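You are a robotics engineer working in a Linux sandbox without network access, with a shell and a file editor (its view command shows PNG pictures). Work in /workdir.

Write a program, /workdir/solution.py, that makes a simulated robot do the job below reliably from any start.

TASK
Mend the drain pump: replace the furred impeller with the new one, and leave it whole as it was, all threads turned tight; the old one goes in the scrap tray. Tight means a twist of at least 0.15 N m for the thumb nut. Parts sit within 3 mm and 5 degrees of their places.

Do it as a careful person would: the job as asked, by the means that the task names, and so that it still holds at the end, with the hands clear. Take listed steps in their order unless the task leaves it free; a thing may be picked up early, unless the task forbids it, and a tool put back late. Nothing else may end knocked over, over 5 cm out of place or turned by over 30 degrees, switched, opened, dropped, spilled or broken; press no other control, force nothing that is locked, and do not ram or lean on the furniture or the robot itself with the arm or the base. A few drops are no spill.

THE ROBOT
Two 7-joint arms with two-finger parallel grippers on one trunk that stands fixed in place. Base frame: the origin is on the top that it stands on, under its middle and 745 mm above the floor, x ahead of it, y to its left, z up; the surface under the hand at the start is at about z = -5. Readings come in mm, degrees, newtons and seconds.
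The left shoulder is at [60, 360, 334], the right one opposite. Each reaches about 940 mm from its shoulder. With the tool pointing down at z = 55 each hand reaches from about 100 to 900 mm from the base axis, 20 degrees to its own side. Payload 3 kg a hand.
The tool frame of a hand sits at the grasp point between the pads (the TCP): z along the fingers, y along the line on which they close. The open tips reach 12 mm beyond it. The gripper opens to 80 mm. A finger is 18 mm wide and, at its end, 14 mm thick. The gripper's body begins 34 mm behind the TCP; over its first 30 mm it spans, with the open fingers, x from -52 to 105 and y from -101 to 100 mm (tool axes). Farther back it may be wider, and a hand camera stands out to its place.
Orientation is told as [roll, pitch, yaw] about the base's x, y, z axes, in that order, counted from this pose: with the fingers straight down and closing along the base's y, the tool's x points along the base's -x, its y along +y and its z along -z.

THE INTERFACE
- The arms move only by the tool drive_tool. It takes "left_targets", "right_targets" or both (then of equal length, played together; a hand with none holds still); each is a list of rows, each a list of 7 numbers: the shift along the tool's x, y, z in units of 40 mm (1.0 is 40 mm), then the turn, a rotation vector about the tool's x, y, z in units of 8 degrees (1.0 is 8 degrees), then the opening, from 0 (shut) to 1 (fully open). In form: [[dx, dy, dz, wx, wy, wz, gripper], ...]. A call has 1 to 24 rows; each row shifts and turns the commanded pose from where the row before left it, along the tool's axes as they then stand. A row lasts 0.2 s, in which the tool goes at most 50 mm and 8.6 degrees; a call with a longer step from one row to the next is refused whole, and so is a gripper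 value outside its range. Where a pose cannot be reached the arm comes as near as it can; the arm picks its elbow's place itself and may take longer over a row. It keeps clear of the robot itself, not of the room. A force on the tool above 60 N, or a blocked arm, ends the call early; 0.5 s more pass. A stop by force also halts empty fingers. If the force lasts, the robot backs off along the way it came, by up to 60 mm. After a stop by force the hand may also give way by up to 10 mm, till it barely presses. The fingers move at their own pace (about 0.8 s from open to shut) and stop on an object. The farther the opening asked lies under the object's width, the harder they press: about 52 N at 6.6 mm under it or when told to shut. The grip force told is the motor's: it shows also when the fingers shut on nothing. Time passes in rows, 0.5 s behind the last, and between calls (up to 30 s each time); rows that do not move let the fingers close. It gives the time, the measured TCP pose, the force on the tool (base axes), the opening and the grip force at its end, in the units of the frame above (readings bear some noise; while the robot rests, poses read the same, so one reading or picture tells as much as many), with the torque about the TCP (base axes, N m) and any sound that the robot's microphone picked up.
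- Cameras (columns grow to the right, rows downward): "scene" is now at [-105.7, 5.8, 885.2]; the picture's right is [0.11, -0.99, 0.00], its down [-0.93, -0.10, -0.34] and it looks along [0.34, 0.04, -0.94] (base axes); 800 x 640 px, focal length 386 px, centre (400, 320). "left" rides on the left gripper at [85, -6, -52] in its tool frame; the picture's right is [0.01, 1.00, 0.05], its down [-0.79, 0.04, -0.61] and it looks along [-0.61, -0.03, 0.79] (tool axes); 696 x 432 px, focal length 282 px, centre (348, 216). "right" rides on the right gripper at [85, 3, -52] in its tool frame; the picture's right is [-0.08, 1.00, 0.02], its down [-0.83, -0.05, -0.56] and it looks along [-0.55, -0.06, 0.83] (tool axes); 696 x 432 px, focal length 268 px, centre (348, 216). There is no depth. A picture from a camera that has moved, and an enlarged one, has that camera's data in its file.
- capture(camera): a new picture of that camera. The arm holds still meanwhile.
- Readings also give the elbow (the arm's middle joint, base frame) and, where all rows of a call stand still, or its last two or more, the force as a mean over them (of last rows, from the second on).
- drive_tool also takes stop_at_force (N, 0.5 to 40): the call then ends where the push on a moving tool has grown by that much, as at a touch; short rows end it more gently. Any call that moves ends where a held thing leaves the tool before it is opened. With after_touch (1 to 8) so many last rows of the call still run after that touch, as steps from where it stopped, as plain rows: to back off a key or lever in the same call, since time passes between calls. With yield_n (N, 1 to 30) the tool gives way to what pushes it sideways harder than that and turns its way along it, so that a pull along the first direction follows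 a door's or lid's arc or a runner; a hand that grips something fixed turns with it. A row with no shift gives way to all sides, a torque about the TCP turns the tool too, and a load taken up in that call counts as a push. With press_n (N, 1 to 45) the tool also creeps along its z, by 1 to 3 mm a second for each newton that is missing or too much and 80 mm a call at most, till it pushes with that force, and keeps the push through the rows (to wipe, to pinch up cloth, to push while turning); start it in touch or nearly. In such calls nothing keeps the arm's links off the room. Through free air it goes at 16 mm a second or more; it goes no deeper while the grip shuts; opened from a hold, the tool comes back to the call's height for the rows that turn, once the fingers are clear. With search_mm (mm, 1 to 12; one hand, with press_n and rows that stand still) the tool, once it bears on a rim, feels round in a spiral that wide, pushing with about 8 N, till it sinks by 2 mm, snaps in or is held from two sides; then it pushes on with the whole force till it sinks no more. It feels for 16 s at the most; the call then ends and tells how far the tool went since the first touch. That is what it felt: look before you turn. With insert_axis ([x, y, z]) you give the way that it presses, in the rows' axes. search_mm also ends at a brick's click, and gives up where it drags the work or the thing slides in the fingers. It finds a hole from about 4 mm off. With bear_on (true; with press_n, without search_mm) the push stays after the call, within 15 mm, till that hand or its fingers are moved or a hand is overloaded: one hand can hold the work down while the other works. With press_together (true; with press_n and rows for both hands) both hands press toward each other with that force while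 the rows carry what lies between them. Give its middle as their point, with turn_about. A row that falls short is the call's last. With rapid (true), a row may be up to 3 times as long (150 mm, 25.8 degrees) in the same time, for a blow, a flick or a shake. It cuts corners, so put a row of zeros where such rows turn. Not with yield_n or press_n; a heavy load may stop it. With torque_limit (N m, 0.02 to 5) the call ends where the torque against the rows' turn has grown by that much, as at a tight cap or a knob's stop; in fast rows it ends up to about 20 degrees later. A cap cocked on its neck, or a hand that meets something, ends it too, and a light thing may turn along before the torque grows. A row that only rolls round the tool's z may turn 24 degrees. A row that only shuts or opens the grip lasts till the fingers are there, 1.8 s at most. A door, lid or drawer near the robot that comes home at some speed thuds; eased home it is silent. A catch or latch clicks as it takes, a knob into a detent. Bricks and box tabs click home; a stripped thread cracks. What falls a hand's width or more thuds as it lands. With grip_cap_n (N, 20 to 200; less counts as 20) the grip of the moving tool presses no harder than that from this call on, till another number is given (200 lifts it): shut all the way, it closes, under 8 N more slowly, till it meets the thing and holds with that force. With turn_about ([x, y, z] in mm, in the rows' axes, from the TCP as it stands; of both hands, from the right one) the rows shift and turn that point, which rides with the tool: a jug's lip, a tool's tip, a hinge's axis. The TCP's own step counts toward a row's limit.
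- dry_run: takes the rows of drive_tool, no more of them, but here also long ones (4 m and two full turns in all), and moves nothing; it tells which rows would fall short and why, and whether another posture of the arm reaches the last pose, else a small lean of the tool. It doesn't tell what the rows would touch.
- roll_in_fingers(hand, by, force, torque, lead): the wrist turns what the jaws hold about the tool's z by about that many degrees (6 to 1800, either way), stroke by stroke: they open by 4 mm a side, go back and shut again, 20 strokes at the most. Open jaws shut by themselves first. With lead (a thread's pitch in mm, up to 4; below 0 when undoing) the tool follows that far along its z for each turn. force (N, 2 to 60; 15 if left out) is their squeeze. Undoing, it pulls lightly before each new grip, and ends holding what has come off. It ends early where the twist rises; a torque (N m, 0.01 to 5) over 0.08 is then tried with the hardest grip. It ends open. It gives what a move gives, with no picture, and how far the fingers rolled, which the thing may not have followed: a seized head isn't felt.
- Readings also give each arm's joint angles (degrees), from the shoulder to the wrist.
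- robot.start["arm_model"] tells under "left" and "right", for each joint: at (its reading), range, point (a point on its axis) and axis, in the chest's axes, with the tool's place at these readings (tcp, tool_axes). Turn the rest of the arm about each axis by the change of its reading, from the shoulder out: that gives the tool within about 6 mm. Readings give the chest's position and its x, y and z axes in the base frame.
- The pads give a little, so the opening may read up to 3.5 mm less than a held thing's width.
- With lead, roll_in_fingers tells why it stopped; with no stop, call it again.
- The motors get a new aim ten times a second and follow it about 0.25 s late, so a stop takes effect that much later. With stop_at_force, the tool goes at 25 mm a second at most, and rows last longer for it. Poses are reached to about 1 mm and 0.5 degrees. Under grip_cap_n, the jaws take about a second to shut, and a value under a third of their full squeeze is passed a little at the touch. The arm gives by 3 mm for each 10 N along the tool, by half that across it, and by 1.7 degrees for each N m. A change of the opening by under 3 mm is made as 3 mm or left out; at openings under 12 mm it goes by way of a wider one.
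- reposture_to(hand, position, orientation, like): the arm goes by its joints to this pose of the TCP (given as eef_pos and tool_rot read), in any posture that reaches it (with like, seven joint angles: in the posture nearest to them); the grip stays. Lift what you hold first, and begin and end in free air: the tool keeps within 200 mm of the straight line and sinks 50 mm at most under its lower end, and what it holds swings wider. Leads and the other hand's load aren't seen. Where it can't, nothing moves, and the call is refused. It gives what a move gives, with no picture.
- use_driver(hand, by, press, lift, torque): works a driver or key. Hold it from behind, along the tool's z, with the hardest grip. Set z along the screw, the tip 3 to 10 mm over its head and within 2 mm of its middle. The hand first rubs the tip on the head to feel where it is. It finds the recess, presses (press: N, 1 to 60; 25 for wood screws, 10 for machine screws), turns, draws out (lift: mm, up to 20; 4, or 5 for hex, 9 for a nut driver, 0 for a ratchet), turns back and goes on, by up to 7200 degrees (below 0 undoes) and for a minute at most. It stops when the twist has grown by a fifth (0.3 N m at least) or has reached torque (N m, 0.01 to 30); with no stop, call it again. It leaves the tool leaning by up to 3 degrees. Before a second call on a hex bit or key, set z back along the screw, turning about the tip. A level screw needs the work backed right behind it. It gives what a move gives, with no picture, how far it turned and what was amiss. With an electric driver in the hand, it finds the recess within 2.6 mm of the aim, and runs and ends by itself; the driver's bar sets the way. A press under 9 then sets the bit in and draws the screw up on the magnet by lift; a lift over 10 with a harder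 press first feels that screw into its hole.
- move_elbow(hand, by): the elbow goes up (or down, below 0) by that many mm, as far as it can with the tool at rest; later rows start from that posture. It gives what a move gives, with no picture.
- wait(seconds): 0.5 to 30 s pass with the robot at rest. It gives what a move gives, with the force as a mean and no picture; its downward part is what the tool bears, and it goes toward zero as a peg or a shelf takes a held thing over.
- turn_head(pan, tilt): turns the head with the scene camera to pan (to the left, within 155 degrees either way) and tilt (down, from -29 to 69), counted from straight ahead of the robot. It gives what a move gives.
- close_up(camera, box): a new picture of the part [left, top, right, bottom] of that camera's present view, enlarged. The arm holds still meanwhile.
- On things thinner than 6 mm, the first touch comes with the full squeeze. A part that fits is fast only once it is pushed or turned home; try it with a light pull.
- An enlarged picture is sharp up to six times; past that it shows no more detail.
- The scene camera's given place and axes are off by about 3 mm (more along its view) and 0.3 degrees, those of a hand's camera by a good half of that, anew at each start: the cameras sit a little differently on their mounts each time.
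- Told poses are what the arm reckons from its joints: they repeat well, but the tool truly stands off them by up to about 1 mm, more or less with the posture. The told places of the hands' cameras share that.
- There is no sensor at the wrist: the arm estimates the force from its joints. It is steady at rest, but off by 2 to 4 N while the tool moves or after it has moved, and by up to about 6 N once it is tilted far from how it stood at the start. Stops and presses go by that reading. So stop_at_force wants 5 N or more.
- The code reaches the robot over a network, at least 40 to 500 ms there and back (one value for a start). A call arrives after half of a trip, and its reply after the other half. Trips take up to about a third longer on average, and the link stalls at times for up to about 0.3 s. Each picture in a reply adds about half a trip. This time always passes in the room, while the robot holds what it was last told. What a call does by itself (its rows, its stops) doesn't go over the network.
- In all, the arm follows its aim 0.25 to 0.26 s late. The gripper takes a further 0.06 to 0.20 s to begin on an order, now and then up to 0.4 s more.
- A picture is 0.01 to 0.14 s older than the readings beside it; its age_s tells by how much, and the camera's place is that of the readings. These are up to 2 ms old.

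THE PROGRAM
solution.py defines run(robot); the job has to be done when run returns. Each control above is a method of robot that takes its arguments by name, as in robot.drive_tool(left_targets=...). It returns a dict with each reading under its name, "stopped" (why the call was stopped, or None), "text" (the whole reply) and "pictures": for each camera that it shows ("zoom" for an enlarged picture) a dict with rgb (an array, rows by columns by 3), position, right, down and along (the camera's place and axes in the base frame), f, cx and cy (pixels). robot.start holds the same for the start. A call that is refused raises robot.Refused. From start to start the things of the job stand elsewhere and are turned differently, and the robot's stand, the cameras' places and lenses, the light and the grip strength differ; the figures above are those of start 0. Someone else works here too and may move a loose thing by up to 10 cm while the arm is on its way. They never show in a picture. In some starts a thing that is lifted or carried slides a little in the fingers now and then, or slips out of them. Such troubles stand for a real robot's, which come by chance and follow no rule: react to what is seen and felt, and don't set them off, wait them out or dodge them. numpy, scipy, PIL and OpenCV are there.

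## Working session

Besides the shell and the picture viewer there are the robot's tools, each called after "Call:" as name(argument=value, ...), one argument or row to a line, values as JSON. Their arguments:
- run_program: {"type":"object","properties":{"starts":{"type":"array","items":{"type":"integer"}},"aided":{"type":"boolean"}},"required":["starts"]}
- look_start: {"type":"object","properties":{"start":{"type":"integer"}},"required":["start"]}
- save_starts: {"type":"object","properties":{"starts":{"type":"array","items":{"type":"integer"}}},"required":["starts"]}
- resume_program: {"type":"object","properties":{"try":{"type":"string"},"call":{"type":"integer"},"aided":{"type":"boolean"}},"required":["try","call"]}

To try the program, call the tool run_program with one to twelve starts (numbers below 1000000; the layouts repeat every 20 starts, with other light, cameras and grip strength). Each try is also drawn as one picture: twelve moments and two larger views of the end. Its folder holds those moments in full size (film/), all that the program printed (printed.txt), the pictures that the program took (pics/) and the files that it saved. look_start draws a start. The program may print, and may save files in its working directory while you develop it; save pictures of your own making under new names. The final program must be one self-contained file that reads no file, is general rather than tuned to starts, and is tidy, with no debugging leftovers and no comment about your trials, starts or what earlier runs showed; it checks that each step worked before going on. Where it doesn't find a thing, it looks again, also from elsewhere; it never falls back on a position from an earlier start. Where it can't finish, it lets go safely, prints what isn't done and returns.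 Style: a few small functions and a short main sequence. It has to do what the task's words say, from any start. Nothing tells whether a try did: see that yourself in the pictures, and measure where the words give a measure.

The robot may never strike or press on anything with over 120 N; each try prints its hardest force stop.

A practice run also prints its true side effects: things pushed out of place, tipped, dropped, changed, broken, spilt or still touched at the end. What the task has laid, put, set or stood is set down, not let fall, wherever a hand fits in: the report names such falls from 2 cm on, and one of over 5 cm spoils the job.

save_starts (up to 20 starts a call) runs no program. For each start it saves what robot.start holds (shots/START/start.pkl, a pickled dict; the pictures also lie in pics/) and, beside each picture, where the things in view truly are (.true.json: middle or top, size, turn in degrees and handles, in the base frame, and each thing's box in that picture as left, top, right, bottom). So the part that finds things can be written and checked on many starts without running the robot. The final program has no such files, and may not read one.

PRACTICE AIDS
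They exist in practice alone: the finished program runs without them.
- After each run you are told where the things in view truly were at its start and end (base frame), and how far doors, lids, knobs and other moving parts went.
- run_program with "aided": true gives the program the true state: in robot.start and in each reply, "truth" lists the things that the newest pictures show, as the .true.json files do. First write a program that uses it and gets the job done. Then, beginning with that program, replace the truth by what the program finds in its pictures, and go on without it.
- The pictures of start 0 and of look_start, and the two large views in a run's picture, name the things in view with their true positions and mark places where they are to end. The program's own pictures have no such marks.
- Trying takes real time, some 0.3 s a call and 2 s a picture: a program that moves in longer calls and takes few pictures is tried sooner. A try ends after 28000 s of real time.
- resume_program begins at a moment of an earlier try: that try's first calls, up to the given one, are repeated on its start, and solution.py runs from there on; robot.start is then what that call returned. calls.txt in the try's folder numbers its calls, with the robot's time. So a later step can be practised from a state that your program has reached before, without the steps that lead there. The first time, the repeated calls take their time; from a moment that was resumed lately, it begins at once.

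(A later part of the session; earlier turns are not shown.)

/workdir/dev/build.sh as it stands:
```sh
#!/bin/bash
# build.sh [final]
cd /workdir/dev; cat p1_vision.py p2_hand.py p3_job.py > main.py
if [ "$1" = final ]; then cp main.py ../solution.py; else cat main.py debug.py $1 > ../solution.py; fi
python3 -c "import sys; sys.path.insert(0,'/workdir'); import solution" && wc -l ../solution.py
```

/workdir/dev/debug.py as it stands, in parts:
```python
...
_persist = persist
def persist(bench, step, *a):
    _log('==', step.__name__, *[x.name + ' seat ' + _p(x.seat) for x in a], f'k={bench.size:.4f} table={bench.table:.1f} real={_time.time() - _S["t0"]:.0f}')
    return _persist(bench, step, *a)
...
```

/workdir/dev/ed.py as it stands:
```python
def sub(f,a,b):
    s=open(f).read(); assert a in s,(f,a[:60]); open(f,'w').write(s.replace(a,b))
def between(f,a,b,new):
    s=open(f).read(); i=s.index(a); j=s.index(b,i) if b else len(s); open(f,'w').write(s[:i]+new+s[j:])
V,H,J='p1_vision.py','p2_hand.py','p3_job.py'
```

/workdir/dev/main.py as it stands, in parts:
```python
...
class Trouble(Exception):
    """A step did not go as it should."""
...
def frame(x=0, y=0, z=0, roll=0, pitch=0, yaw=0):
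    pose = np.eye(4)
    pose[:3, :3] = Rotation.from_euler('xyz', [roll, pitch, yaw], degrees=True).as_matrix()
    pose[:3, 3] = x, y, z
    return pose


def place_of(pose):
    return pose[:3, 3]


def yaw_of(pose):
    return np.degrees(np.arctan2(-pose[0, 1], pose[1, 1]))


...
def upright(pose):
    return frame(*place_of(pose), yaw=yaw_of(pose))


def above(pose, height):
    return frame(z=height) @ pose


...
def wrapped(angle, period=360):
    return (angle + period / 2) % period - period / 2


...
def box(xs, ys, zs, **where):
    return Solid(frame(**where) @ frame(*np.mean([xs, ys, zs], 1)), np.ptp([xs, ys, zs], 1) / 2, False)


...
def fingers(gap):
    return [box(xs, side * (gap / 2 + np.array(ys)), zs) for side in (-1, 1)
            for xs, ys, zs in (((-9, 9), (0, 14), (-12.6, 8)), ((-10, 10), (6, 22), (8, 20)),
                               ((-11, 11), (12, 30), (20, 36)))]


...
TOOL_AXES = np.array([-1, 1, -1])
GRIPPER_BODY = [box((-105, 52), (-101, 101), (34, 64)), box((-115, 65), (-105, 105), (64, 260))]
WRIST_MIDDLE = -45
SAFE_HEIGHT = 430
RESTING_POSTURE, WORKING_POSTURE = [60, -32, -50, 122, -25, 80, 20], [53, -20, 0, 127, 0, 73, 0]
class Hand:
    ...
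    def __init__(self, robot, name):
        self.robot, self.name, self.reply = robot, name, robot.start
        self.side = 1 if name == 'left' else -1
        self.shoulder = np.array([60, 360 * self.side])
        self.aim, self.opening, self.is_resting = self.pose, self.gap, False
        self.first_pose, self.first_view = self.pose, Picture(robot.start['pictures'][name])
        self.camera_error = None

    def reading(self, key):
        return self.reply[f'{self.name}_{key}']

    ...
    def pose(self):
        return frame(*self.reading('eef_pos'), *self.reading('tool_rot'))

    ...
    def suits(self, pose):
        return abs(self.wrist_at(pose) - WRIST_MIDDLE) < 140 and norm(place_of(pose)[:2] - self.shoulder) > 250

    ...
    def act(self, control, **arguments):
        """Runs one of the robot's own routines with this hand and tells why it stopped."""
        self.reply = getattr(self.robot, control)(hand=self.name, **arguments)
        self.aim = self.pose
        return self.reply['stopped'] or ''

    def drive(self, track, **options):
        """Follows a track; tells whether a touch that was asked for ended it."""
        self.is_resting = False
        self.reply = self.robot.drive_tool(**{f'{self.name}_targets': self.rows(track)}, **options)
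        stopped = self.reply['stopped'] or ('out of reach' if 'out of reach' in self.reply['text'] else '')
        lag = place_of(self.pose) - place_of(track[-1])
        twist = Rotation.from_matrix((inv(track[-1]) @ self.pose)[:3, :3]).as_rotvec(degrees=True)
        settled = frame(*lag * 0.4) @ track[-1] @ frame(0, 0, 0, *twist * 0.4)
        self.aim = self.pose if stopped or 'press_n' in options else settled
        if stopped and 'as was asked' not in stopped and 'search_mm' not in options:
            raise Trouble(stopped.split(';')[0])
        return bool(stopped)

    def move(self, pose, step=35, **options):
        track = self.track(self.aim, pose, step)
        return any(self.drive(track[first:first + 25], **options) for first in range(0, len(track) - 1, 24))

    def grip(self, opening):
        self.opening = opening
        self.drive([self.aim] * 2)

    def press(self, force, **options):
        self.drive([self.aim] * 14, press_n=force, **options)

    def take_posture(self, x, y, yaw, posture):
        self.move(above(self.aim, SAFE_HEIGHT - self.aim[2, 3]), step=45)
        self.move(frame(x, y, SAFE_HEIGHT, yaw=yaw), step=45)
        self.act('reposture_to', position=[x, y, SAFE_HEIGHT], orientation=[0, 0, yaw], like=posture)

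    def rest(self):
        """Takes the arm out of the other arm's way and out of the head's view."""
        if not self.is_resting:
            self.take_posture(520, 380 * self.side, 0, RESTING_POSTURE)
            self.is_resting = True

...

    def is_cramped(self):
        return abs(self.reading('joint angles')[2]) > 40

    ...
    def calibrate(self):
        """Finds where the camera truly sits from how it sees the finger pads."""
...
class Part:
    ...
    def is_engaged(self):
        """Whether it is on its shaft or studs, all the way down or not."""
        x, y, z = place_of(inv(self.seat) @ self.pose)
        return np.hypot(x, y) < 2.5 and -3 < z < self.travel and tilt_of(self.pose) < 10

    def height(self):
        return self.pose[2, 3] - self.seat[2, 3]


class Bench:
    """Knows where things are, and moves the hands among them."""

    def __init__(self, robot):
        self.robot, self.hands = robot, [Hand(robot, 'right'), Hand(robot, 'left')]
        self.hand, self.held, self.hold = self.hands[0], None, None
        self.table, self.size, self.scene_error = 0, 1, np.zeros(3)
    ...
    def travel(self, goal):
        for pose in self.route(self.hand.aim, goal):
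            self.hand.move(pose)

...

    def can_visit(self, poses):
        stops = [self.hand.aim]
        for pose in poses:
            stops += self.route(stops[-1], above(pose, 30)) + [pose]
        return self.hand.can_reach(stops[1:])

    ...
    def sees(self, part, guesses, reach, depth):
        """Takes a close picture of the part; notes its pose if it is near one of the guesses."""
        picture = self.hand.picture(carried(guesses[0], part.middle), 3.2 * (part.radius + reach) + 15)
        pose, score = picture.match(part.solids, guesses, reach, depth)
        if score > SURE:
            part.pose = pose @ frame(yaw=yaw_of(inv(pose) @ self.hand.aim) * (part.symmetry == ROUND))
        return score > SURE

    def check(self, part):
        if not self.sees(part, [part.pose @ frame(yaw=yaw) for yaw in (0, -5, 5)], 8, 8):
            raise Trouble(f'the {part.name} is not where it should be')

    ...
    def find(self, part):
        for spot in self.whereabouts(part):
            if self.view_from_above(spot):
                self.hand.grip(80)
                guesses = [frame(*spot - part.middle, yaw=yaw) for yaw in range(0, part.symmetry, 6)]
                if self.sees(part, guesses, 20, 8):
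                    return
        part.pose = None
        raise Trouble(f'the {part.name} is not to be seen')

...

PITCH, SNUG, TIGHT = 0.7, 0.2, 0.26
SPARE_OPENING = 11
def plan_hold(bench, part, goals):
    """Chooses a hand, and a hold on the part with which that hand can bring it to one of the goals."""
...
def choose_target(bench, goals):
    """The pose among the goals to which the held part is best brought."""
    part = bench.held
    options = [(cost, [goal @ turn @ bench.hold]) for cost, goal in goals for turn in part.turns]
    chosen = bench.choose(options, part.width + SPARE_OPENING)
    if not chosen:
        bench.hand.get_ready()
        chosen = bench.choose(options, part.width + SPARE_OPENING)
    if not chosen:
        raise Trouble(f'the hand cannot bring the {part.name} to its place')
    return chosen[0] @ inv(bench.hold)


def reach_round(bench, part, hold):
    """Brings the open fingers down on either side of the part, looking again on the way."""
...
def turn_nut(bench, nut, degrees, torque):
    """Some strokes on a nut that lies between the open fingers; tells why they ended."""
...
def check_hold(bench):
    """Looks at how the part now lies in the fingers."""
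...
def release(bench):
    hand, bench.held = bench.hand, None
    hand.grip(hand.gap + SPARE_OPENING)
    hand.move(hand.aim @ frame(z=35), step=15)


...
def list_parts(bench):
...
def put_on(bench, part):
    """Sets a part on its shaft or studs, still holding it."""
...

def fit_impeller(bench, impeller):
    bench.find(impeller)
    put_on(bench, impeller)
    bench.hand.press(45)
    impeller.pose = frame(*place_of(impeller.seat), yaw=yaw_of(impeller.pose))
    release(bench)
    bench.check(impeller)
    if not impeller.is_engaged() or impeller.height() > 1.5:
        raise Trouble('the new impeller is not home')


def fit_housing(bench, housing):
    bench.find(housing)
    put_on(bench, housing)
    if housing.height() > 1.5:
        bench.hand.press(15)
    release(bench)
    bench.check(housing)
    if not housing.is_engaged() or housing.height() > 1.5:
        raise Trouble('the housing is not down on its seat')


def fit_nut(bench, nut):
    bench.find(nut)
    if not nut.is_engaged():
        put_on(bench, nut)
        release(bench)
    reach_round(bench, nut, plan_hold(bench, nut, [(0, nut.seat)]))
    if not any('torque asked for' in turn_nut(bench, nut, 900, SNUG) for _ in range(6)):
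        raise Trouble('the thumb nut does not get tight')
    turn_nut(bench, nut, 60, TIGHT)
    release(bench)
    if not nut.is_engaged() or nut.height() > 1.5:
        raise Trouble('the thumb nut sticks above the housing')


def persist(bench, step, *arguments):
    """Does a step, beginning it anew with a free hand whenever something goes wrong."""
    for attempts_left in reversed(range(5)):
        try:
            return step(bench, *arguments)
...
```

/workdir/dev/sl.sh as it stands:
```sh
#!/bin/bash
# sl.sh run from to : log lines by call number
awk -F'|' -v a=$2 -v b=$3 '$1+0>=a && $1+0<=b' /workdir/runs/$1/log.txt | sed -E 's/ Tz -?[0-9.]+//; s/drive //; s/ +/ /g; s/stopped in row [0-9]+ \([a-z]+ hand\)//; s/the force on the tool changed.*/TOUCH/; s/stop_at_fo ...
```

```bash
cd /workdir && cut -c1-220 runs/020_start19/log.txt
```

```text
1|630     drive r  [244.7 76.1 87.8] [-0.4 0.3 53.4] F[-0 -1 -1] Tz -0.12 gap 19.8 j[45 16 20 142 -14 24 24]  
2|630  m1 10 1.00 [244.8 76.9 91.4]y53.4t0.5 d[0.1 0.8 3.6] TRUE new imp[244 76 69]t0
3|631     drive r  [244.7 76.1 87.7] [-0.4 0.3 53.4] F[-0 -1 -1] Tz -0.12 gap 49.7 j[45 16 20 142 -14 24 24]  
4|631  m2 new imp 0.84 [244.6 76.7 58.6]y53.8t0.3 d[0.0 -0.2 0.1] TRUE new imp[244 76 69]t0
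5|634     drive r  [244.6 76.2 87.8] [-0.3 0.3 53.4] F[-2 -0 -0] Tz -0.11 gap 10.4 j[45 16 20 142 -14 24 24]  
6|634     drive r  [244.7 76.1 96.8] [-0.1 0.0 53.4] F[0 -3 -3] Tz -0.14 gap 10.4 j[44 15 21 142 -13 25 23]  
7|636  * drive r {'stop_at_force': 7} [244.9 76.4 98.1] [0.0 -0.1 53.4] F[1 -1 -2] Tz -0.16 gap 10.4 j[44 15 21 142 -13 24 23] stopped in row 3 (right hand): the force on the tool changed by as muc 
8|639  * drive r {'press_n': 20} [244.7 76.5 87.1] [-0.3 -0.2 53.4] F[-1 -5 14] Tz 0.08 gap 10.4 j[45 16 20 142 -15 23 24]  
8|639 time_s: 638.9
left_eef_pos: [520.0, 379.8, 430.5]
left_tool_rot: [0.3, -0.1, 0.1]
left_ft_force: [-1.5, -0.3, 2.4]
left_mean force: [-1.4, -0.28, 2.45]
left_ft_torque: [0.17, 0.08, 0.09]
left_finger_gap: 79.9
left_gripper_force: 0.2
left_joint angles: [55.6, -29.3, -47.9, 122.6, -22.0, 78.8, 16.2]
left_elbow: [50.0, 482.0, 636.8]
right_eef_pos: [244.7, 76.5, 87.1]
right_tool_rot: [-0.3, -0.2, 53.4]
right_ft_force: [-0.9, -5.4, 14.2]
right_mean force: [-0.95, -4.52, 12.62]
right_ft_torque: [-0.2, 0.05, 0.08]
right_finger_gap: 10.4
right_gripper_force: 38.6
right_joint angles: [45.1, 16.4, 19.8, 142.0, -14.9, 23.1, 24.5]
right_elbow: [156.0, -224.0, 614.9]
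right joints allow a turn about the tool's z of: [140.0, -270.0]
chest position: [0.0, -0.1, 334.0]
chest axes: [[1.0, 0.0, 0.0001], [0.0, 1.0, 0.0], [-0.0001, 0.0, 1.0]]
head pan, tilt: [-0.1, 66.1]
9|640     drive r  [244.5 77.1 103.5] [0.2 0.1 53.9] F[-0 0 -1] Tz -0.1 gap 10.4 j[43 14 22 142 -12 26 22]  
10|641     drive r  [244.6 77.3 102.3] [0.2 0.1 53.9] F[0 -0 -0] Tz 0.02 gap 49.7 j[43 14 22 142 -12 25 22]  
11|641  m3 new imp 0.83 [244.6 76.4 69.9]y52.9t3.4 d[-0.1 -0.3 11.4] TRUE new imp[244 76 81]t4
12|643     drive r  [244.6 77.3 102.3] [0.2 0.1 53.9] F[0 -0 -0] Tz 0.01 gap 0.0 j[43 14 22 142 -12 25 22]  
13|644     drive r  [245.0 75.9 105.9] [0.2 0.0 53.0] F[1 0 -0] Tz -0.05 gap 0.0 j[43 13 22 142 -11 26 22]  
14|646  * drive r {'stop_at_force': 7} [245.1 76.8 101.5] [0.2 0.1 53.0] F[1 -0 -0] Tz 0.03 gap 0.0 j[44 14 22 142 -12 25 22] stopped in row 5 (right hand): the force on the tool changed by as muc 
15|649  * drive r {'press_n': 45} [248.1 76.1 99.0] [0.0 -0.1 53.1] F[4 -18 44] Tz 0.22 gap 0.0 j[43 15 22 142 -13 25 23]  
15|649 time_s: 649.3
left_eef_pos: [520.0, 379.8, 430.6]
left_tool_rot: [0.3, -0.1, 0.1]
left_ft_force: [-1.2, 0.5, 2.0]
left_mean force: [-1.24, 0.55, 1.91]
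left_ft_torque: [0.06, 0.1, 0.09]
left_finger_gap: 79.9
left_gripper_force: 0.1
left_joint angles: [55.6, -29.3, -47.9, 122.6, -22.0, 78.8, 16.2]
left_elbow: [50.0, 482.0, 636.8]
right_eef_pos: [248.1, 76.1, 99.0]
right_tool_rot: [0.0, -0.1, 53.1]
right_ft_force: [3.6, -17.6, 43.8]
right_mean force: [2.05, -13.55, 39.76]
right_ft_torque: [-0.35, 0.1, 0.22]
right_finger_gap: 0.0
right_gripper_force: 29.9
right_joint angles: [43.4, 14.6, 21.5, 142.0, -12.7, 24.8, 22.7]
right_elbow: [151.2, -232.0, 620.1]
right joints allow a turn about the tool's z of: [140.0, -270.0]
chest position: [-0.1, -0.1, 334.0]
chest axes: [[1.0, 0.0, 0.0004], [0.0, 1.0, 0.0001], [-0.0004, -0.0001, 1.0]]
head pan, tilt: [-0.1, 66.1]
16|650     drive r  [241.2 77.0 102.8] [0.1 0.1 53.1] F[1 -1 -1] Tz 0.06 gap 0.0 j[44 14 22 142 -12 25 23]  
17|651     drive r  [241.4 76.3 102.8] [0.2 0.0 53.0] F[1 -0 -1] Tz 0.08 gap 49.7 j[43 14 22 143 -12 25 23]  
18|651  m4 new imp 0.82 [244.8 76.3 65.1]y57.9t6.7 d[0.2 -0.1 -4.8] TRUE new imp[243 76 76]t7
18|651 == END real=33
```

```bash
cd /workdir && cat > dev/x_press.py <<'E'
def _run(robot):
    b=Bench(robot); h=b.hand; b.size=0.9835; b.table=-8.1; b.pump=frame(244.7,76.1,54.3,yaw=-6.6)
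    nuts,housing,old,new=list_parts(b); new.pose=frame(244.6,76.9,58.5,yaw=53.8)
    h.calibrate(); h.grip(50); b.check(new)
    for F in (15,30,45):
        h.move(above(upright(new.pose),38)); h.grip(0)
        h.press(F)
        h.move(above(upright(new.pose),50)); h.grip(50); b.check(new)
    # light pull test
    h.move(above(upright(new.pose),15.5),step=4); h.grip(0)
    for i in range(8):
        h.move(above(h.aim,1),step=1); b.check(new)
E
dev/build.sh x_press.py
```

```text
951 ../solution.py
```

Call:
resume_program(
  try="017_start19",
  call=233,
  aided=true,
)

```text
start 19: the program ran to its end; ended at 675 s after 43 calls; force stops 0; side effects: dp impeller is still touched; picture: runs/021_start19/film.png
truly, at the start (base frame, mm): new impeller middle [152.0, -76.0, 3.0], turned -101.0 degrees; pump housing middle [231.0, 77.0, 80.0], turned -97.0 degrees; thumb nut middle [249.0, 122.0, 92.0], turned -148.0 degrees; thumb nut middle [238.0, 29.0, 90.0], turned -97.0 degrees; scrap tray top [282.0, -162.0, -3.0], turned -50.0 degrees; leaflet middle [503.0, 118.0, 123.0], turned -77.0 degrees; scrap tray middle [282.0, -162.0, 6.0], turned -50.0 degrees
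truly, at the end (base frame, mm): new impeller middle [244.0, 76.0, 71.0], turned -98.0 degrees; pump housing middle [536.0, -300.0, 18.0], turned -90.0 degrees; furred impeller middle [282.0, -162.0, 7.0], turned -110.0 degrees; scrap tray top [282.0, -162.0, -3.0], turned -50.0 degrees; leaflet middle [503.0, 118.0, 123.0], turned -77.0 degrees; scrap tray middle [282.0, -162.0, 6.0], turned -50.0 degrees
```

```bash
cd /workdir && dev/sl.sh 021_start19 0 99
```

```text
1|630 r [244.7 76.1 87.8] [-0.4 0.3 53.4] F[-0 -1 -1] gap 19.8 
2|630 m1 10 1.00 [244.8 76.9 91.4]y53.4t0.5 d[0.1 0.8 3.6] TRUE new imp[244 76 69]t0
3|631 r [244.7 76.1 87.7] [-0.4 0.3 53.4] F[-0 -1 -1] gap 49.7 
4|631 m2 new imp 0.84 [244.6 76.7 58.6]y53.8t0.3 d[0.0 -0.2 0.1] TRUE new imp[244 76 69]t0
5|633 r [244.9 77.1 96.9] [0.0 -0.1 53.4] F[0 -1 -1] gap 49.7 
6|634 r [244.9 77.1 96.7] [-0.1 -0.1 53.4] F[1 -0 -2] gap 0.0 
7|638 * r {'press_n': 15} [245.1 76.8 90.1] [-0.1 -0.1 53.4] F[-2 -6 16] gap 0.0 
8|638 r [244.0 76.3 102.8] [-0.1 -0.1 53.9] F[2 -0 -1] gap 0.0 
9|640 r [243.7 76.0 103.7] [-0.1 -0.2 53.9] F[1 -0 -0] gap 50.0 
10|640 m3 new imp 0.86 [244.3 76.5 57.1]y53.9t0.5 d[-0.3 -0.2 -1.4] TRUE new imp[244 76 68]t0
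11|642 r [244.2 76.0 93.1] [-0.1 -0.1 53.9] F[0 -1 0] gap 50.0 
12|643 r [244.3 76.2 93.1] [0.2 0.1 53.9] F[-0 -2 0] gap 0.0 
13|646 * r {'press_n': 30} [244.3 76.3 89.9] [0.2 0.0 53.9] F[-4 -11 28] gap 0.0 
14|647 r [244.1 76.6 96.2] [-0.2 -0.1 53.9] F[0 -1 -1] gap 0.0 
15|648 r [244.1 76.7 96.5] [-0.2 -0.1 53.9] F[1 -1 -1] gap 49.7 
16|648 m4 new imp 0.86 [244.6 76.8 57.3]y54.0t0.5 d[0.3 0.3 0.2] TRUE new imp[244 76 68]t0
17|650 r [244.2 76.8 91.9] [-0.2 -0.1 53.9] F[2 -0 2] gap 49.7 
18|651 r [244.4 76.8 91.9] [0.1 0.1 54.0] F[0 -0 0] gap 0.0 
19|655 * r {'press_n': 45} [244.6 76.6 89.7] [0.0 -0.1 54.0] F[-7 -17 46] gap 0.0 
20|656 r [244.3 77.1 90.1] [0.1 0.2 54.0] F[1 -0 1] gap 0.0 
21|657 r [244.2 77.2 90.9] [0.1 0.2 54.0] F[1 -2 -0] gap 49.7 
22|657 m5 new imp 0.82 [244.4 76.6 57.1]y53.8t0.4 d[-0.2 -0.2 -0.2] TRUE new imp[244 76 68]t0
23|660 r [244.6 77.1 67.7] [0.0 0.2 53.9] F[-1 -2 4] gap 49.7 
24|661 r [244.8 77.0 67.8] [-0.2 0.0 53.5] F[0 1 1] gap 44.6 
25|662 r [244.8 77.0 67.8] [-0.3 0.0 53.4] F[0 -0 4] gap 44.6 
26|662 m6 new imp 0.78 [244.7 76.7 57.2]y53.8t0.6 d[0.3 0.1 0.1] TRUE new imp[244 76 68]t0
27|664 r [244.9 77.0 67.9] [-0.1 0.0 53.3] F[0 2 -4] gap 44.6 
28|664 m7 new imp 0.78 [244.5 76.5 57.4]y53.8t0.1 d[-0.2 -0.2 0.2] TRUE new imp[244 76 68]t0
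29|666 r [244.9 76.9 68.2] [0.2 0.0 53.3] F[0 -1 -2] gap 44.6 
30|666 m8 new imp 0.79 [244.5 76.6 57.4]y53.7t0.3 d[0.0 0.1 0.0] TRUE new imp[244 76 68]t0
31|668 r [244.7 76.8 68.7] [0.2 0.0 53.2] F[0 -2 -3] gap 44.6 
32|668 m9 new imp 0.77 [244.7 76.4 57.1]y53.7t0.1 d[0.1 -0.2 -0.3] TRUE new imp[244 76 68]t0
33|670 r [244.7 76.7 69.5] [0.1 0.0 53.2] F[1 3 -11] gap 44.6 
34|670 m10 new imp 0.78 [244.5 76.4 57.2]y53.8t0.1 d[-0.2 -0.0 0.1] TRUE new imp[244 76 68]t0
35|671 r [245.0 76.4 69.9] [0.8 0.1 53.3] F[2 -3 -7] gap 44.3 
36|671 m11 new imp 0.78 [244.7 76.8 57.2]y53.9t0.4 d[0.2 0.4 0.0] TRUE new imp[244 76 68]t0
37|673 r [244.7 77.2 72.7] [-0.2 0.3 53.9] F[1 0 -3] gap 36.7 
38|673 m12 new imp 0.80 [244.3 76.7 58.8]y52.2t0.2 d[-0.4 -0.1 1.5] TRUE new imp[244 76 70]t0
39|675 r [244.7 77.3 74.1] [-0.1 0.3 53.9] F[1 -0 -3] gap 36.7 
40|675 m13 new imp 0.77 [244.1 76.8 60.1]y52.1t0.2 d[-0.2 0.0 1.3] TRUE new imp[244 76 71]t0
40|675 == END real=64
```

```bash
cd /workdir/dev
python3 - <<'E'
from ed import *
sub(H,"GRIPPER_BODY = [box((-105, 52), (-101, 101), (34, 64)), box((-115, 65), (-105, 105), (64, 260))]\n",
"""GRIPPER_BODY = [box((-38, 38), (-106, 106), (32, 100)), box((-112, 58), (-28, 28), (32, 100)),
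                box((-112, 90), (-106, 106), (100, 260))]
ARM_GIVE = 0.36
""")
sub(H,"norm(place_of(pose)[:2] - self.shoulder) > 250","norm(place_of(pose)[:2] - self.shoulder) > 315")
sub(H,"self.aim = self.pose if stopped or 'press_n' in options else settled","self.aim = self.pose if stopped else settled")
sub(H,"""        self.drive([self.aim] * 14, press_n=force, **options)
""","""        \"\"\"Pushes down with that force, then takes the load off again.\"\"\"
        self.drive([self.aim] * 14, press_n=force, **options)
        self.aim = above(self.pose, -ARM_GIVE * max(self.reading('ft_force')[2], 0))
        self.move(self.pose, step=4)
""")
sub(H,"""        self.shoulder = np.array([60, 360 * self.side])
""","""        self.shoulder = np.array([60, 360 * self.side])
        self.over_bench = frame(330, 0, SAFE_HEIGHT, yaw=-50 * self.side)
""")
between(H,"    def take_posture(","    def is_cramped",'''    def take_posture(self, pose, posture):
        self.move(above(self.aim, SAFE_HEIGHT - self.aim[2, 3]), step=45)
        self.move(pose, step=45)
        self.act('reposture_to', position=place_of(pose).tolist(), orientation=[0, 0, yaw_of(pose)], like=posture)

    def rest(self):
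        """Takes the arm out of the other arm's way and out of the head's view."""
        if not self.is_resting:
            self.take_posture(frame(520, 380 * self.side, SAFE_HEIGHT), RESTING_POSTURE)
            self.is_resting = True

''')
between(J,"    def rest(self):","    def can_visit",'''    def withdraw(self):
        if self.parts and not self.hand.is_resting:
            self.travel(self.hand.over_bench)

    def rest(self):
        self.withdraw()
        for hand in self.hands:
            hand.rest()

    def get_ready(self):
        """Brings the hand over the bench, with the elbow up."""
        self.withdraw()
        self.hand.take_posture(self.hand.over_bench, WORKING_POSTURE)

    def use(self, hand):
        if hand is not self.hand:
            self.rest()
            self.hand = hand
        if hand.is_resting or (hand.is_cramped() and not self.held):
            self.get_ready()
        if hand.camera_error is None:
            hand.calibrate()

''')
sub(J,"        bench.hand.get_ready()\n","        bench.get_ready()\n")
sub(J,"""                if self.sees(part, guesses, 20, 8):
                    return
""","""                if self.sees(part, guesses, 20, 8) and self.sees(part, part.both_ways_round(), 4, 4):
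                    return
""")
sub(J,"""    def height(self):
        return self.pose[2, 3] - self.seat[2, 3]
""","""    def height(self):
        return self.pose[2, 3] - self.seat[2, 3]

    def is_home(self):
        turned = wrapped(yaw_of(self.pose) - yaw_of(self.seat), self.symmetry)
        return self.is_engaged() and self.height() < 1.5 and abs(turned) < 45

    def both_ways_round(self):
        return [self.pose @ frame(yaw=yaw) for yaw in range(0, self.symmetry, 180)]
""")
sub(J,"PITCH, SNUG, TIGHT = 0.7, 0.2, 0.26","PITCH, SNUG, TIGHT = 0.7, 0.17, 0.26")
between(J,"def fit_impeller","def persist",'''def fit_impeller(bench, impeller):
    """Starts the impeller on its shaft in the grip, then pushes it home by its hub with the shut fingers."""
    bench.find(impeller)
    put_on(bench, impeller)
    hand = bench.hand
    hand.press(35)
    check_hold(bench)
    release(bench)
    bench.check(impeller)
    hand.move(above(upright(impeller.pose), 40))
    hand.grip(0)
    hand.move(above(upright(impeller.pose), 34), step=2)
    hand.press(45)
    hand.move(above(hand.aim, 5))
    release(bench)
    bench.find(impeller)
    if not impeller.is_home():
        raise Trouble('the new impeller is not home')


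def fit_housing(bench, housing):
    bench.find(housing)
    put_on(bench, housing)
    if housing.height() > 1.5:
        bench.hand.press(15)
    release(bench)
    bench.find(housing)
    if not housing.is_home():
        raise Trouble('the housing is not down on its seat')


def fit_nut(bench, nut):
    bench.find(nut)
    put_on(bench, nut)
    release(bench)
    reach_round(bench, nut, plan_hold(bench, nut, [(0, nut.seat)]))
    if not any('torque asked for' in turn_nut(bench, nut, 900, SNUG) for _ in range(6)):
        raise Trouble('the thumb nut does not get tight')
    if not nut.is_home():
        raise Trouble('the thumb nut sticks above the housing')
    turn_nut(bench, nut, 60, TIGHT)
    release(bench)


''')
E
./build.sh
```

```text
966 ../solution.py
```

Call:
run_program(
  starts=[0,1,2,3,4,5,6,8,11,12,13,17],
  aided=true,
)

```text
start 0: the program ran to its end; ended at 170 s after 96 calls; force stops 0; side effects: none; picture: runs/022_start0/film.png
truly, at the start (base frame, mm): new impeller middle [101.0, -19.0, 5.0], turned -101.0 degrees; pump housing middle [276.0, 16.0, 81.0], turned -92.0 degrees; thumb nut middle [291.0, 62.0, 91.0], turned -92.0 degrees; thumb nut middle [288.0, -31.0, 92.0], turned 112.0 degrees; scrap tray top [336.0, -115.0, -1.0], turned -8.0 degrees; leaflet middle [536.0, -70.0, 126.0], turned -88.0 degrees; scrap tray middle [336.0, -115.0, 8.0], turned -8.0 degrees
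truly, at the end (base frame, mm): new impeller middle [101.0, -19.0, 5.0], turned -101.0 degrees; pump housing middle [276.0, 16.0, 81.0], turned -92.0 degrees; thumb nut middle [291.0, 62.0, 91.0], turned -92.0 degrees; thumb nut middle [288.0, -31.0, 92.0], turned 112.0 degrees; scrap tray top [336.0, -115.0, -1.0], turned -8.0 degrees; scrap tray middle [336.0, -115.0, 8.0], turned -8.0 degrees; leaflet middle [536.0, -70.0, 126.0], turned -88.0 degrees
get_to_know: the hand camera does not make out the pump
get_to_know: the hand camera does not make out the pump
get_to_know: the hand camera does not make out the pump
get_to_know: the hand camera does not make out the pump
get_to_know: the hand camera does not make out the pump
CRASH urn step(bench, *arguments)
  File "solution.py", line 802, in get_to_know
    bench.measure_pump()
    ~~~~~~~~~~~~~~~~~~^^
  File "solution.py", line 610, in measure_pump
    raise Trouble('the hand camera does not make out the pump')
<run_path>.Trouble: the hand camera does not make out the pump

start 1: the program ran to its end; ended at 624 s after 235 calls; force stops 0; side effects: none; picture: runs/022_start1/film.png
truly, at the start (base frame, mm): new impeller middle [280.0, -134.0, 2.0], turned 69.0 degrees; pump housing middle [293.0, -24.0, 79.0], turned -97.0 degrees; thumb nut middle [312.0, 22.0, 90.0], turned -97.0 degrees; thumb nut middle [301.0, -73.0, 91.0], turned 28.0 degrees; scrap tray top [286.0, -319.0, -4.0], turned 28.0 degrees; leaflet middle [590.0, 10.0, 134.0], turned -101.0 degrees; scrap tray middle [286.0, -319.0, 4.0], turned 28.0 degrees
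truly, at the end (base frame, mm): new impeller middle [280.0, -134.0, 2.0], turned 69.0 degrees; pump housing middle [281.0, 196.0, 16.0], turned 0.0 degrees; thumb nut middle [371.0, 150.0, -2.0], turned 62.0 degrees; thumb nut middle [190.0, 120.0, -2.0], turned -122.0 degrees; furred impeller middle [286.0, -318.0, 6.0], turned -91.0 degrees; scrap tray middle [286.0, -320.0, 4.0], turned 28.0 degrees; leaflet middle [590.0, 10.0, 134.0], turned -101.0 degrees
fit_impeller: no hand has room to move the new impeller
fit_impeller: no hand has room to move the new impeller
fit_impeller: no hand has room to move the new impeller
fit_impeller: no hand has room to move the new impeller
fit_impeller: no hand has room to move the new impeller
CRASH .seat)])
    ~~~~^^^^^^^^^^^^^^^^^^^^^^^^^^^^^^^
  File "solution.py", line 729, in pick
    hold = plan_hold(bench, part, goals)
  File "solution.py", line 686, in plan_hold
    raise Trouble(f'no hand has room to move the {part.name}')
<run_path>.Trouble: no hand has room to move the new impeller

start 2: the program ran to its end; ended at 500 s after 149 calls; force stops 0; side effects: none; picture: runs/022_start2/film.png
truly, at the start (base frame, mm): new impeller middle [424.0, -51.0, 3.0], turned -148.0 degrees; pump housing middle [323.0, 47.0, 80.0], turned -87.0 degrees; thumb nut middle [334.0, 96.0, 92.0], turned -148.0 degrees; thumb nut middle [339.0, 1.0, 91.0], turned -87.0 degrees; scrap tray top [389.0, -142.0, -3.0], turned -41.0 degrees; leaflet middle [581.0, -50.0, 127.0], turned -86.0 degrees; scrap tray middle [389.0, -142.0, 5.0], turned -41.0 degrees
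truly, at the end (base frame, mm): pump housing middle [323.0, 47.0, 80.0], turned -87.0 degrees; thumb nut middle [292.0, 129.0, -1.0], turned 14.0 degrees; thumb nut middle [189.0, 119.0, -1.0], turned -52.0 degrees; furred impeller middle [336.0, 48.0, 68.0], turned -87.0 degrees; scrap tray top [389.0, -142.0, -3.0], turned -41.0 degrees; scrap tray middle [389.0, -142.0, 5.0], turned -41.0 degrees; leaflet middle [581.0, -50.0, 127.0], turned -86.0 degrees
lay_aside: stopped in row 12 (right hand): the held thing left the tool
lay_aside: no hand has room to move the thumb nut
lay_aside: no hand has room to move the thumb nut
lay_aside: no hand has room to move the thumb nut
lay_aside: no hand has room to move the thumb nut
CRASH ])
    ~~~~^^^^^^^^^^^^^^^^^^^^^^^^^^^^^^^^^^^^^^^^
  File "solution.py", line 729, in pick
    hold = plan_hold(bench, part, goals)
  File "solution.py", line 686, in plan_hold
    raise Trouble(f'no hand has room to move the {part.name}')
<run_path>.Trouble: no hand has room to move the thumb nut

start 3: the program ran to its end; ended at 990 s after 468 calls; force stops 3, the hardest at 101 N; side effects: none; picture: runs/022_start3/film.png
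truly, at the start (base frame, mm): new impeller middle [241.0, -131.0, 0.0], turned -58.0 degrees; pump housing middle [236.0, 42.0, 79.0], turned -92.0 degrees; thumb nut middle [251.0, 90.0, 91.0], turned -73.0 degrees; thumb nut middle [248.0, -7.0, 91.0], turned -118.0 degrees; scrap tray top [114.0, -139.0, -6.0], turned 143.0 degrees; leaflet middle [523.0, 51.0, 117.0], turned -88.0 degrees
truly, at the end (base frame, mm): new impeller middle [249.0, 41.0, 67.0], turned 28.0 degrees; pump housing middle [470.0, -242.0, 15.0], turned -91.0 degrees; thumb nut middle [340.0, 241.0, -3.0], turned 90.0 degrees; thumb nut middle [279.0, 239.0, -3.0], turned -81.0 degrees; furred impeller middle [116.0, -140.0, 4.0], turned -127.0 degrees; scrap tray top [114.0, -139.0, -6.0], turned 143.0 degrees; leaflet middle [523.0, 51.0, 117.0], turned -88.0 degrees; scrap tray middle [114.0, -139.0, 3.0], turned 143.0 degrees
fit_impeller: stopped in row 2 (left hand): the force on the tool passed its limit at 101 N (the readings are from after the stop)
fit_impeller: stopped in row 2 (right hand): the force on the tool passed its limit at 60 N (the readings are from after the stop)
fit_impeller: stopped in row 2 (right hand): the force on the tool passed its limit at 60 N (the readings are from after the stop)
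fit_housing: stopped in row 5 (right hand): the held thing left the tool
fit_housing: no hand has room to move the housing
fit_housing: no hand has room to move the housing
fit_housing: no hand has room to move the housing
fit_housing: no hand has room to move the housing
CRASH  part.seat)])
    ~~~~^^^^^^^^^^^^^^^^^^^^^^^^^^^^^^^
  File "solution.py", line 729, in pick
    hold = plan_hold(bench, part, goals)
  File "solution.py", line 686, in plan_hold
    raise Trouble(f'no hand has room to move the {part.name}')
<run_path>.Trouble: no hand has room to move the housing

start 4: the program ran to its end; ended at 812 s after 417 calls; force stops 0; side effects: none; picture: runs/022_start4/film.png
truly, at the start (base frame, mm): new impeller middle [225.0, 28.0, 8.0], turned -161.0 degrees; pump housing middle [294.0, 103.0, 84.0], turned -84.0 degrees; thumb nut middle [302.0, 151.0, 95.0], turned -58.0 degrees; thumb nut middle [312.0, 58.0, 95.0], turned -84.0 degrees; scrap tray top [229.0, -129.0, 2.0], turned -76.0 degrees; leaflet middle [563.0, 169.0, 134.0], turned -98.0 degrees
truly, at the end (base frame, mm): new impeller middle [307.0, 105.0, 76.0], turned -144.0 degrees; pump housing middle [421.0, -159.0, 23.0], turned -45.0 degrees; thumb nut middle [369.0, 300.0, 4.0], turned 107.0 degrees; thumb nut middle [311.0, 300.0, 4.0], turned 134.0 degrees; furred impeller middle [229.0, -128.0, 12.0], turned -106.0 degrees; scrap tray top [229.0, -129.0, 2.0], turned -76.0 degrees; leaflet middle [563.0, 169.0, 134.0], turned -98.0 degrees; scrap tray middle [229.0, -129.0, 11.0], turned -76.0 degrees
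fit_impeller: the new impeller is not home
fit_impeller: the new impeller is not home
fit_impeller: the new impeller is not home
fit_impeller: the new impeller is not home
fit_impeller: the new impeller is not home
CRASH e "solution.py", line 962, in persist
    return _persist(bench, step, *a)
  File "solution.py", line 897, in persist
    return step(bench, *arguments)
  File "solution.py", line 866, in fit_impeller
    raise Trouble('the new impeller is not home')
<run_path>.Trouble: the new impeller is not home

start 5: the program ran to its end; ended at 1449 s after 565 calls; force stops 3, the hardest at 138 N; side effects: none; picture: runs/022_start5/film.png
truly, at the start (base frame, mm): new impeller middle [314.0, -238.0, 9.0], turned -142.0 degrees; pump housing middle [317.0, -33.0, 86.0], turned -96.0 degrees; thumb nut middle [335.0, 13.0, 98.0], turned 146.0 degrees; thumb nut middle [326.0, -81.0, 97.0], turned -96.0 degrees; scrap tray top [219.0, -250.0, 3.0], turned 85.0 degrees; leaflet middle [525.0, -153.0, 135.0], turned -106.0 degrees
truly, at the end (base frame, mm): pump housing middle [317.0, -32.0, 86.0], turned -96.0 degrees; thumb nut middle [335.0, 13.0, 97.0], turned 95.0 degrees; thumb nut middle [326.0, -81.0, 97.0], turned -123.0 degrees; furred impeller middle [219.0, -249.0, 13.0], turned 175.0 degrees; scrap tray top [219.0, -250.0, 3.0], turned 85.0 degrees; leaflet middle [525.0, -153.0, 135.0], turned -106.0 degrees
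scrap: the furred impeller is not in the fingers as it was
fit_impeller: stopped in row 2 (left hand): the force on the tool passed its limit at 66 N (the readings are from after the stop)
fit_impeller: stopped in row 2 (right hand): the force on the tool passed its limit at 138 N (the readings are from after the stop)
fit_impeller: stopped in row 2 (right hand): the force on the tool passed its limit at 120 N (the readings are from after the stop)

start 6: the program ran to its end; ended at 169 s after 90 calls; force stops 0; side effects: none; picture: runs/022_start6/film.png
truly, at the start (base frame, mm): new impeller middle [149.0, 95.0, 1.0], turned -98.0 degrees; pump housing middle [250.0, 133.0, 77.0], turned -86.0 degrees; thumb nut middle [260.0, 180.0, 88.0], turned 8.0 degrees; thumb nut middle [267.0, 88.0, 89.0], turned 104.0 degrees; scrap tray top [262.0, -154.0, -5.0], turned -22.0 degrees; leaflet middle [582.0, 80.0, 131.0], turned -88.0 degrees
truly, at the end (base frame, mm): new impeller middle [149.0, 95.0, 1.0], turned -98.0 degrees; pump housing middle [250.0, 133.0, 77.0], turned -86.0 degrees; thumb nut middle [260.0, 180.0, 88.0], turned 8.0 degrees; thumb nut middle [267.0, 88.0, 89.0], turned 104.0 degrees; scrap tray top [262.0, -154.0, -5.0], turned -22.0 degrees; scrap tray middle [262.0, -154.0, 4.0], turned -22.0 degrees; leaflet middle [582.0, 80.0, 131.0], turned -88.0 degrees
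get_to_know: the hand camera does not make out the pump
get_to_know: the hand camera does not make out the pump
get_to_know: the hand camera does not make out the pump
get_to_know: the hand camera does not make out the pump
get_to_know: the hand camera does not make out the pump
CRASH urn step(bench, *arguments)
  File "solution.py", line 802, in get_to_know
    bench.measure_pump()
    ~~~~~~~~~~~~~~~~~~^^
  File "solution.py", line 610, in measure_pump
    raise Trouble('the hand camera does not make out the pump')
<run_path>.Trouble: the hand camera does not make out the pump

start 8: the program ran to its end; ended at 945 s after 377 calls; force stops 5, the hardest at 76 N; side effects: none; picture: runs/022_start8/film.png
truly, at the start (base frame, mm): new impeller middle [136.0, 121.0, 6.0], turned 162.0 degrees; pump housing middle [260.0, 198.0, 83.0], turned -83.0 degrees; thumb nut middle [267.0, 246.0, 94.0], turned 3.0 degrees; thumb nut middle [278.0, 153.0, 93.0], turned -83.0 degrees; scrap tray top [300.0, 11.0, 0.0], turned -74.0 degrees; leaflet middle [513.0, 337.0, 133.0], turned -87.0 degrees; scrap tray middle [300.0, 11.0, 9.0], turned -74.0 degrees
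truly, at the end (base frame, mm): new impeller middle [369.0, -89.0, 6.0], turned 120.0 degrees; pump housing middle [511.0, -99.0, 21.0], turned -45.0 degrees; thumb nut middle [430.0, -30.0, 3.0], turned 167.0 degrees; thumb nut middle [401.0, 31.0, 3.0], turned -97.0 degrees; furred impeller middle [300.0, 11.0, 10.0], turned -104.0 degrees; scrap tray top [301.0, 11.0, 0.0], turned -74.0 degrees; scrap tray middle [301.0, 11.0, 9.0], turned -74.0 degrees; leaflet middle [513.0, 337.0, 133.0], turned -87.0 degrees
fit_impeller: stopped in row 2 (right hand): the force on the tool passed its limit at 60 N (the readings are from after the stop)
fit_impeller: stopped in row 2 (right hand): the force on the tool passed its limit at 74 N (the readings are from after the stop)
fit_impeller: stopped in row 2 (right hand): the force on the tool passed its limit at 76 N (the readings are from after the stop)
fit_impeller: stopped in row 2 (right hand): the force on the tool passed its limit at 60 N (the readings are from after the stop)
fit_impeller: stopped in row 2 (right hand): the force on the tool passed its limit at 60 N (the readings are from after the stop)
CRASH n(track) - 1, 24))
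               ~~~~~~~~~~^^^^^^^^^^^^^^^^^^^^^^^^^^^^^^^^^^^^
  File "solution.py", line 373, in drive
    raise Trouble(stopped.split(';')[0])
<run_path>.Trouble: stopped in row 2 (right hand): the force on the tool passed its limit at 60 N (the readings are from after the stop)

start 11: the program ran to its end; ended at 570 s after 187 calls; force stops 0; side effects: the hand isn't clear of dp worn; picture: runs/022_start11/film.png
truly, at the start (base frame, mm): new impeller middle [275.0, -162.0, 4.0], turned -96.0 degrees; pump housing middle [240.0, 6.0, 84.0], turned -97.0 degrees; thumb nut middle [259.0, 53.0, 95.0], turned -97.0 degrees; thumb nut middle [248.0, -44.0, 96.0], turned 71.0 degrees; scrap tray top [136.0, -217.0, -2.0], turned -97.0 degrees; leaflet middle [518.0, -45.0, 118.0], turned -107.0 degrees
truly, at the end (base frame, mm): furred impeller middle [137.0, -218.0, 8.0], turned -157.0 degrees; scrap tray top [136.0, -217.0, -2.0], turned -97.0 degrees; scrap tray middle [136.0, -217.0, 7.0], turned -97.0 degrees; leaflet middle [518.0, -45.0, 118.0], turned -107.0 degrees
scrap: out of reach
CRASH 378, in <genexpr>
    return any(self.drive(track[first:first + 25], **options) for first in range(0, len(track) - 1, 24))
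               ~~~~~~~~~~^^^^^^^^^^^^^^^^^^^^^^^^^^^^^^^^^^^^
  File "solution.py", line 373, in drive
    raise Trouble(stopped.split(';')[0])
<run_path>.Trouble: out of reach

start 12: the program ran to its end; ended at 183 s after 102 calls; force stops 0; side effects: none; picture: runs/022_start12/film.png
truly, at the start (base frame, mm): new impeller middle [87.0, 167.0, 8.0], turned -123.0 degrees; pump housing middle [299.0, 188.0, 86.0], turned -90.0 degrees; thumb nut middle [313.0, 235.0, 96.0], turned -90.0 degrees; thumb nut middle [312.0, 141.0, 96.0], turned -90.0 degrees; scrap tray top [301.0, -52.0, 2.0], turned 177.0 degrees; leaflet middle [609.0, 85.0, 128.0], turned -83.0 degrees; scrap tray middle [301.0, -52.0, 11.0], turned 177.0 degrees
truly, at the end (base frame, mm): new impeller middle [73.0, 97.0, 8.0], turned -124.0 degrees; pump housing middle [299.0, 188.0, 86.0], turned -90.0 degrees; thumb nut middle [313.0, 235.0, 96.0], turned -90.0 degrees; thumb nut middle [312.0, 141.0, 96.0], turned -90.0 degrees; scrap tray top [301.0, -52.0, 2.0], turned 177.0 degrees; scrap tray middle [301.0, -52.0, 11.0], turned 177.0 degrees
find: the new impeller is not to be seen
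find: the new impeller is not to be seen
find: the new impeller is not to be seen
find: the new impeller is not to be seen
find: the new impeller is not to be seen
CRASH olution.py", line 962, in persist
    return _persist(bench, step, *a)
  File "solution.py", line 897, in persist
    return step(bench, *arguments)
  File "solution.py", line 658, in find
    raise Trouble(f'the {part.name} is not to be seen')
<run_path>.Trouble: the new impeller is not to be seen

start 13: the program ran to its end; ended at 1239 s after 404 calls; force stops 0; side effects: none; picture: runs/022_start13/film.png
truly, at the start (base frame, mm): new impeller middle [155.0, -171.0, 3.0], turned -130.0 degrees; pump housing middle [177.0, 26.0, 85.0], turned -84.0 degrees; thumb nut middle [186.0, 77.0, 97.0], turned -169.0 degrees; thumb nut middle [196.0, -21.0, 96.0], turned -84.0 degrees; scrap tray top [293.0, -180.0, -3.0], turned -103.0 degrees; leaflet middle [510.0, 57.0, 123.0], turned -90.0 degrees; scrap tray middle [293.0, -180.0, 6.0], turned -103.0 degrees
truly, at the end (base frame, mm): pump housing middle [177.0, 26.0, 84.0], turned -84.0 degrees; thumb nut middle [186.0, 77.0, 96.0], turned 123.0 degrees; thumb nut middle [196.0, -21.0, 96.0], turned -136.0 degrees; furred impeller middle [294.0, -181.0, 7.0], turned -103.0 degrees; scrap tray top [293.0, -180.0, -3.0], turned -103.0 degrees

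start 17: the program ran to its end; ended at 1575 s after 1703 calls; force stops 1, the hardest at 89 N; side effects: none; picture: runs/022_start17/film.png
truly, at the start (base frame, mm): new impeller middle [150.0, 2.0, 3.0], turned 23.0 degrees; pump housing middle [191.0, 166.0, 79.0], turned -89.0 degrees; thumb nut middle [203.0, 212.0, 91.0], turned -126.0 degrees; thumb nut middle [205.0, 120.0, 90.0], turned -153.0 degrees; scrap tray top [260.0, -49.0, -3.0], turned 26.0 degrees; leaflet middle [489.0, 84.0, 119.0], turned -89.0 degrees
truly, at the end (base frame, mm): new impeller middle [204.0, 166.0, 67.0], turned -29.0 degrees; pump housing middle [414.0, -254.0, 18.0], turned -48.0 degrees; thumb nut middle [490.0, -300.0, -1.0], turned -104.0 degrees; thumb nut middle [339.0, 31.0, -1.0], turned 142.0 degrees; furred impeller middle [258.0, -50.0, 7.0], turned -94.0 degrees; scrap tray middle [260.0, -49.0, 6.0], turned 26.0 degrees; leaflet middle [489.0, 84.0, 119.0], turned -89.0 degrees
fit_impeller: stopped in row 2 (right hand): the force on the tool passed its limit at 89 N (the readings are from after the stop)
fit_housing: stopped in row 4 (right hand): the held thing left the tool
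fit_housing: the housing is not to be seen
fit_housing: the housing is not to be seen
fit_housing: the housing is not to be seen
fit_housing: the housing is not to be seen
CRASH ", line 897, in persist
    return step(bench, *arguments)
  File "solution.py", line 870, in fit_housing
    bench.find(housing)
    ~~~~~~~~~~^^^^^^^^^
  File "solution.py", line 658, in find
    raise Trouble(f'the {part.name} is not to be seen')
<run_path>.Trouble: the housing is not to be seen
```

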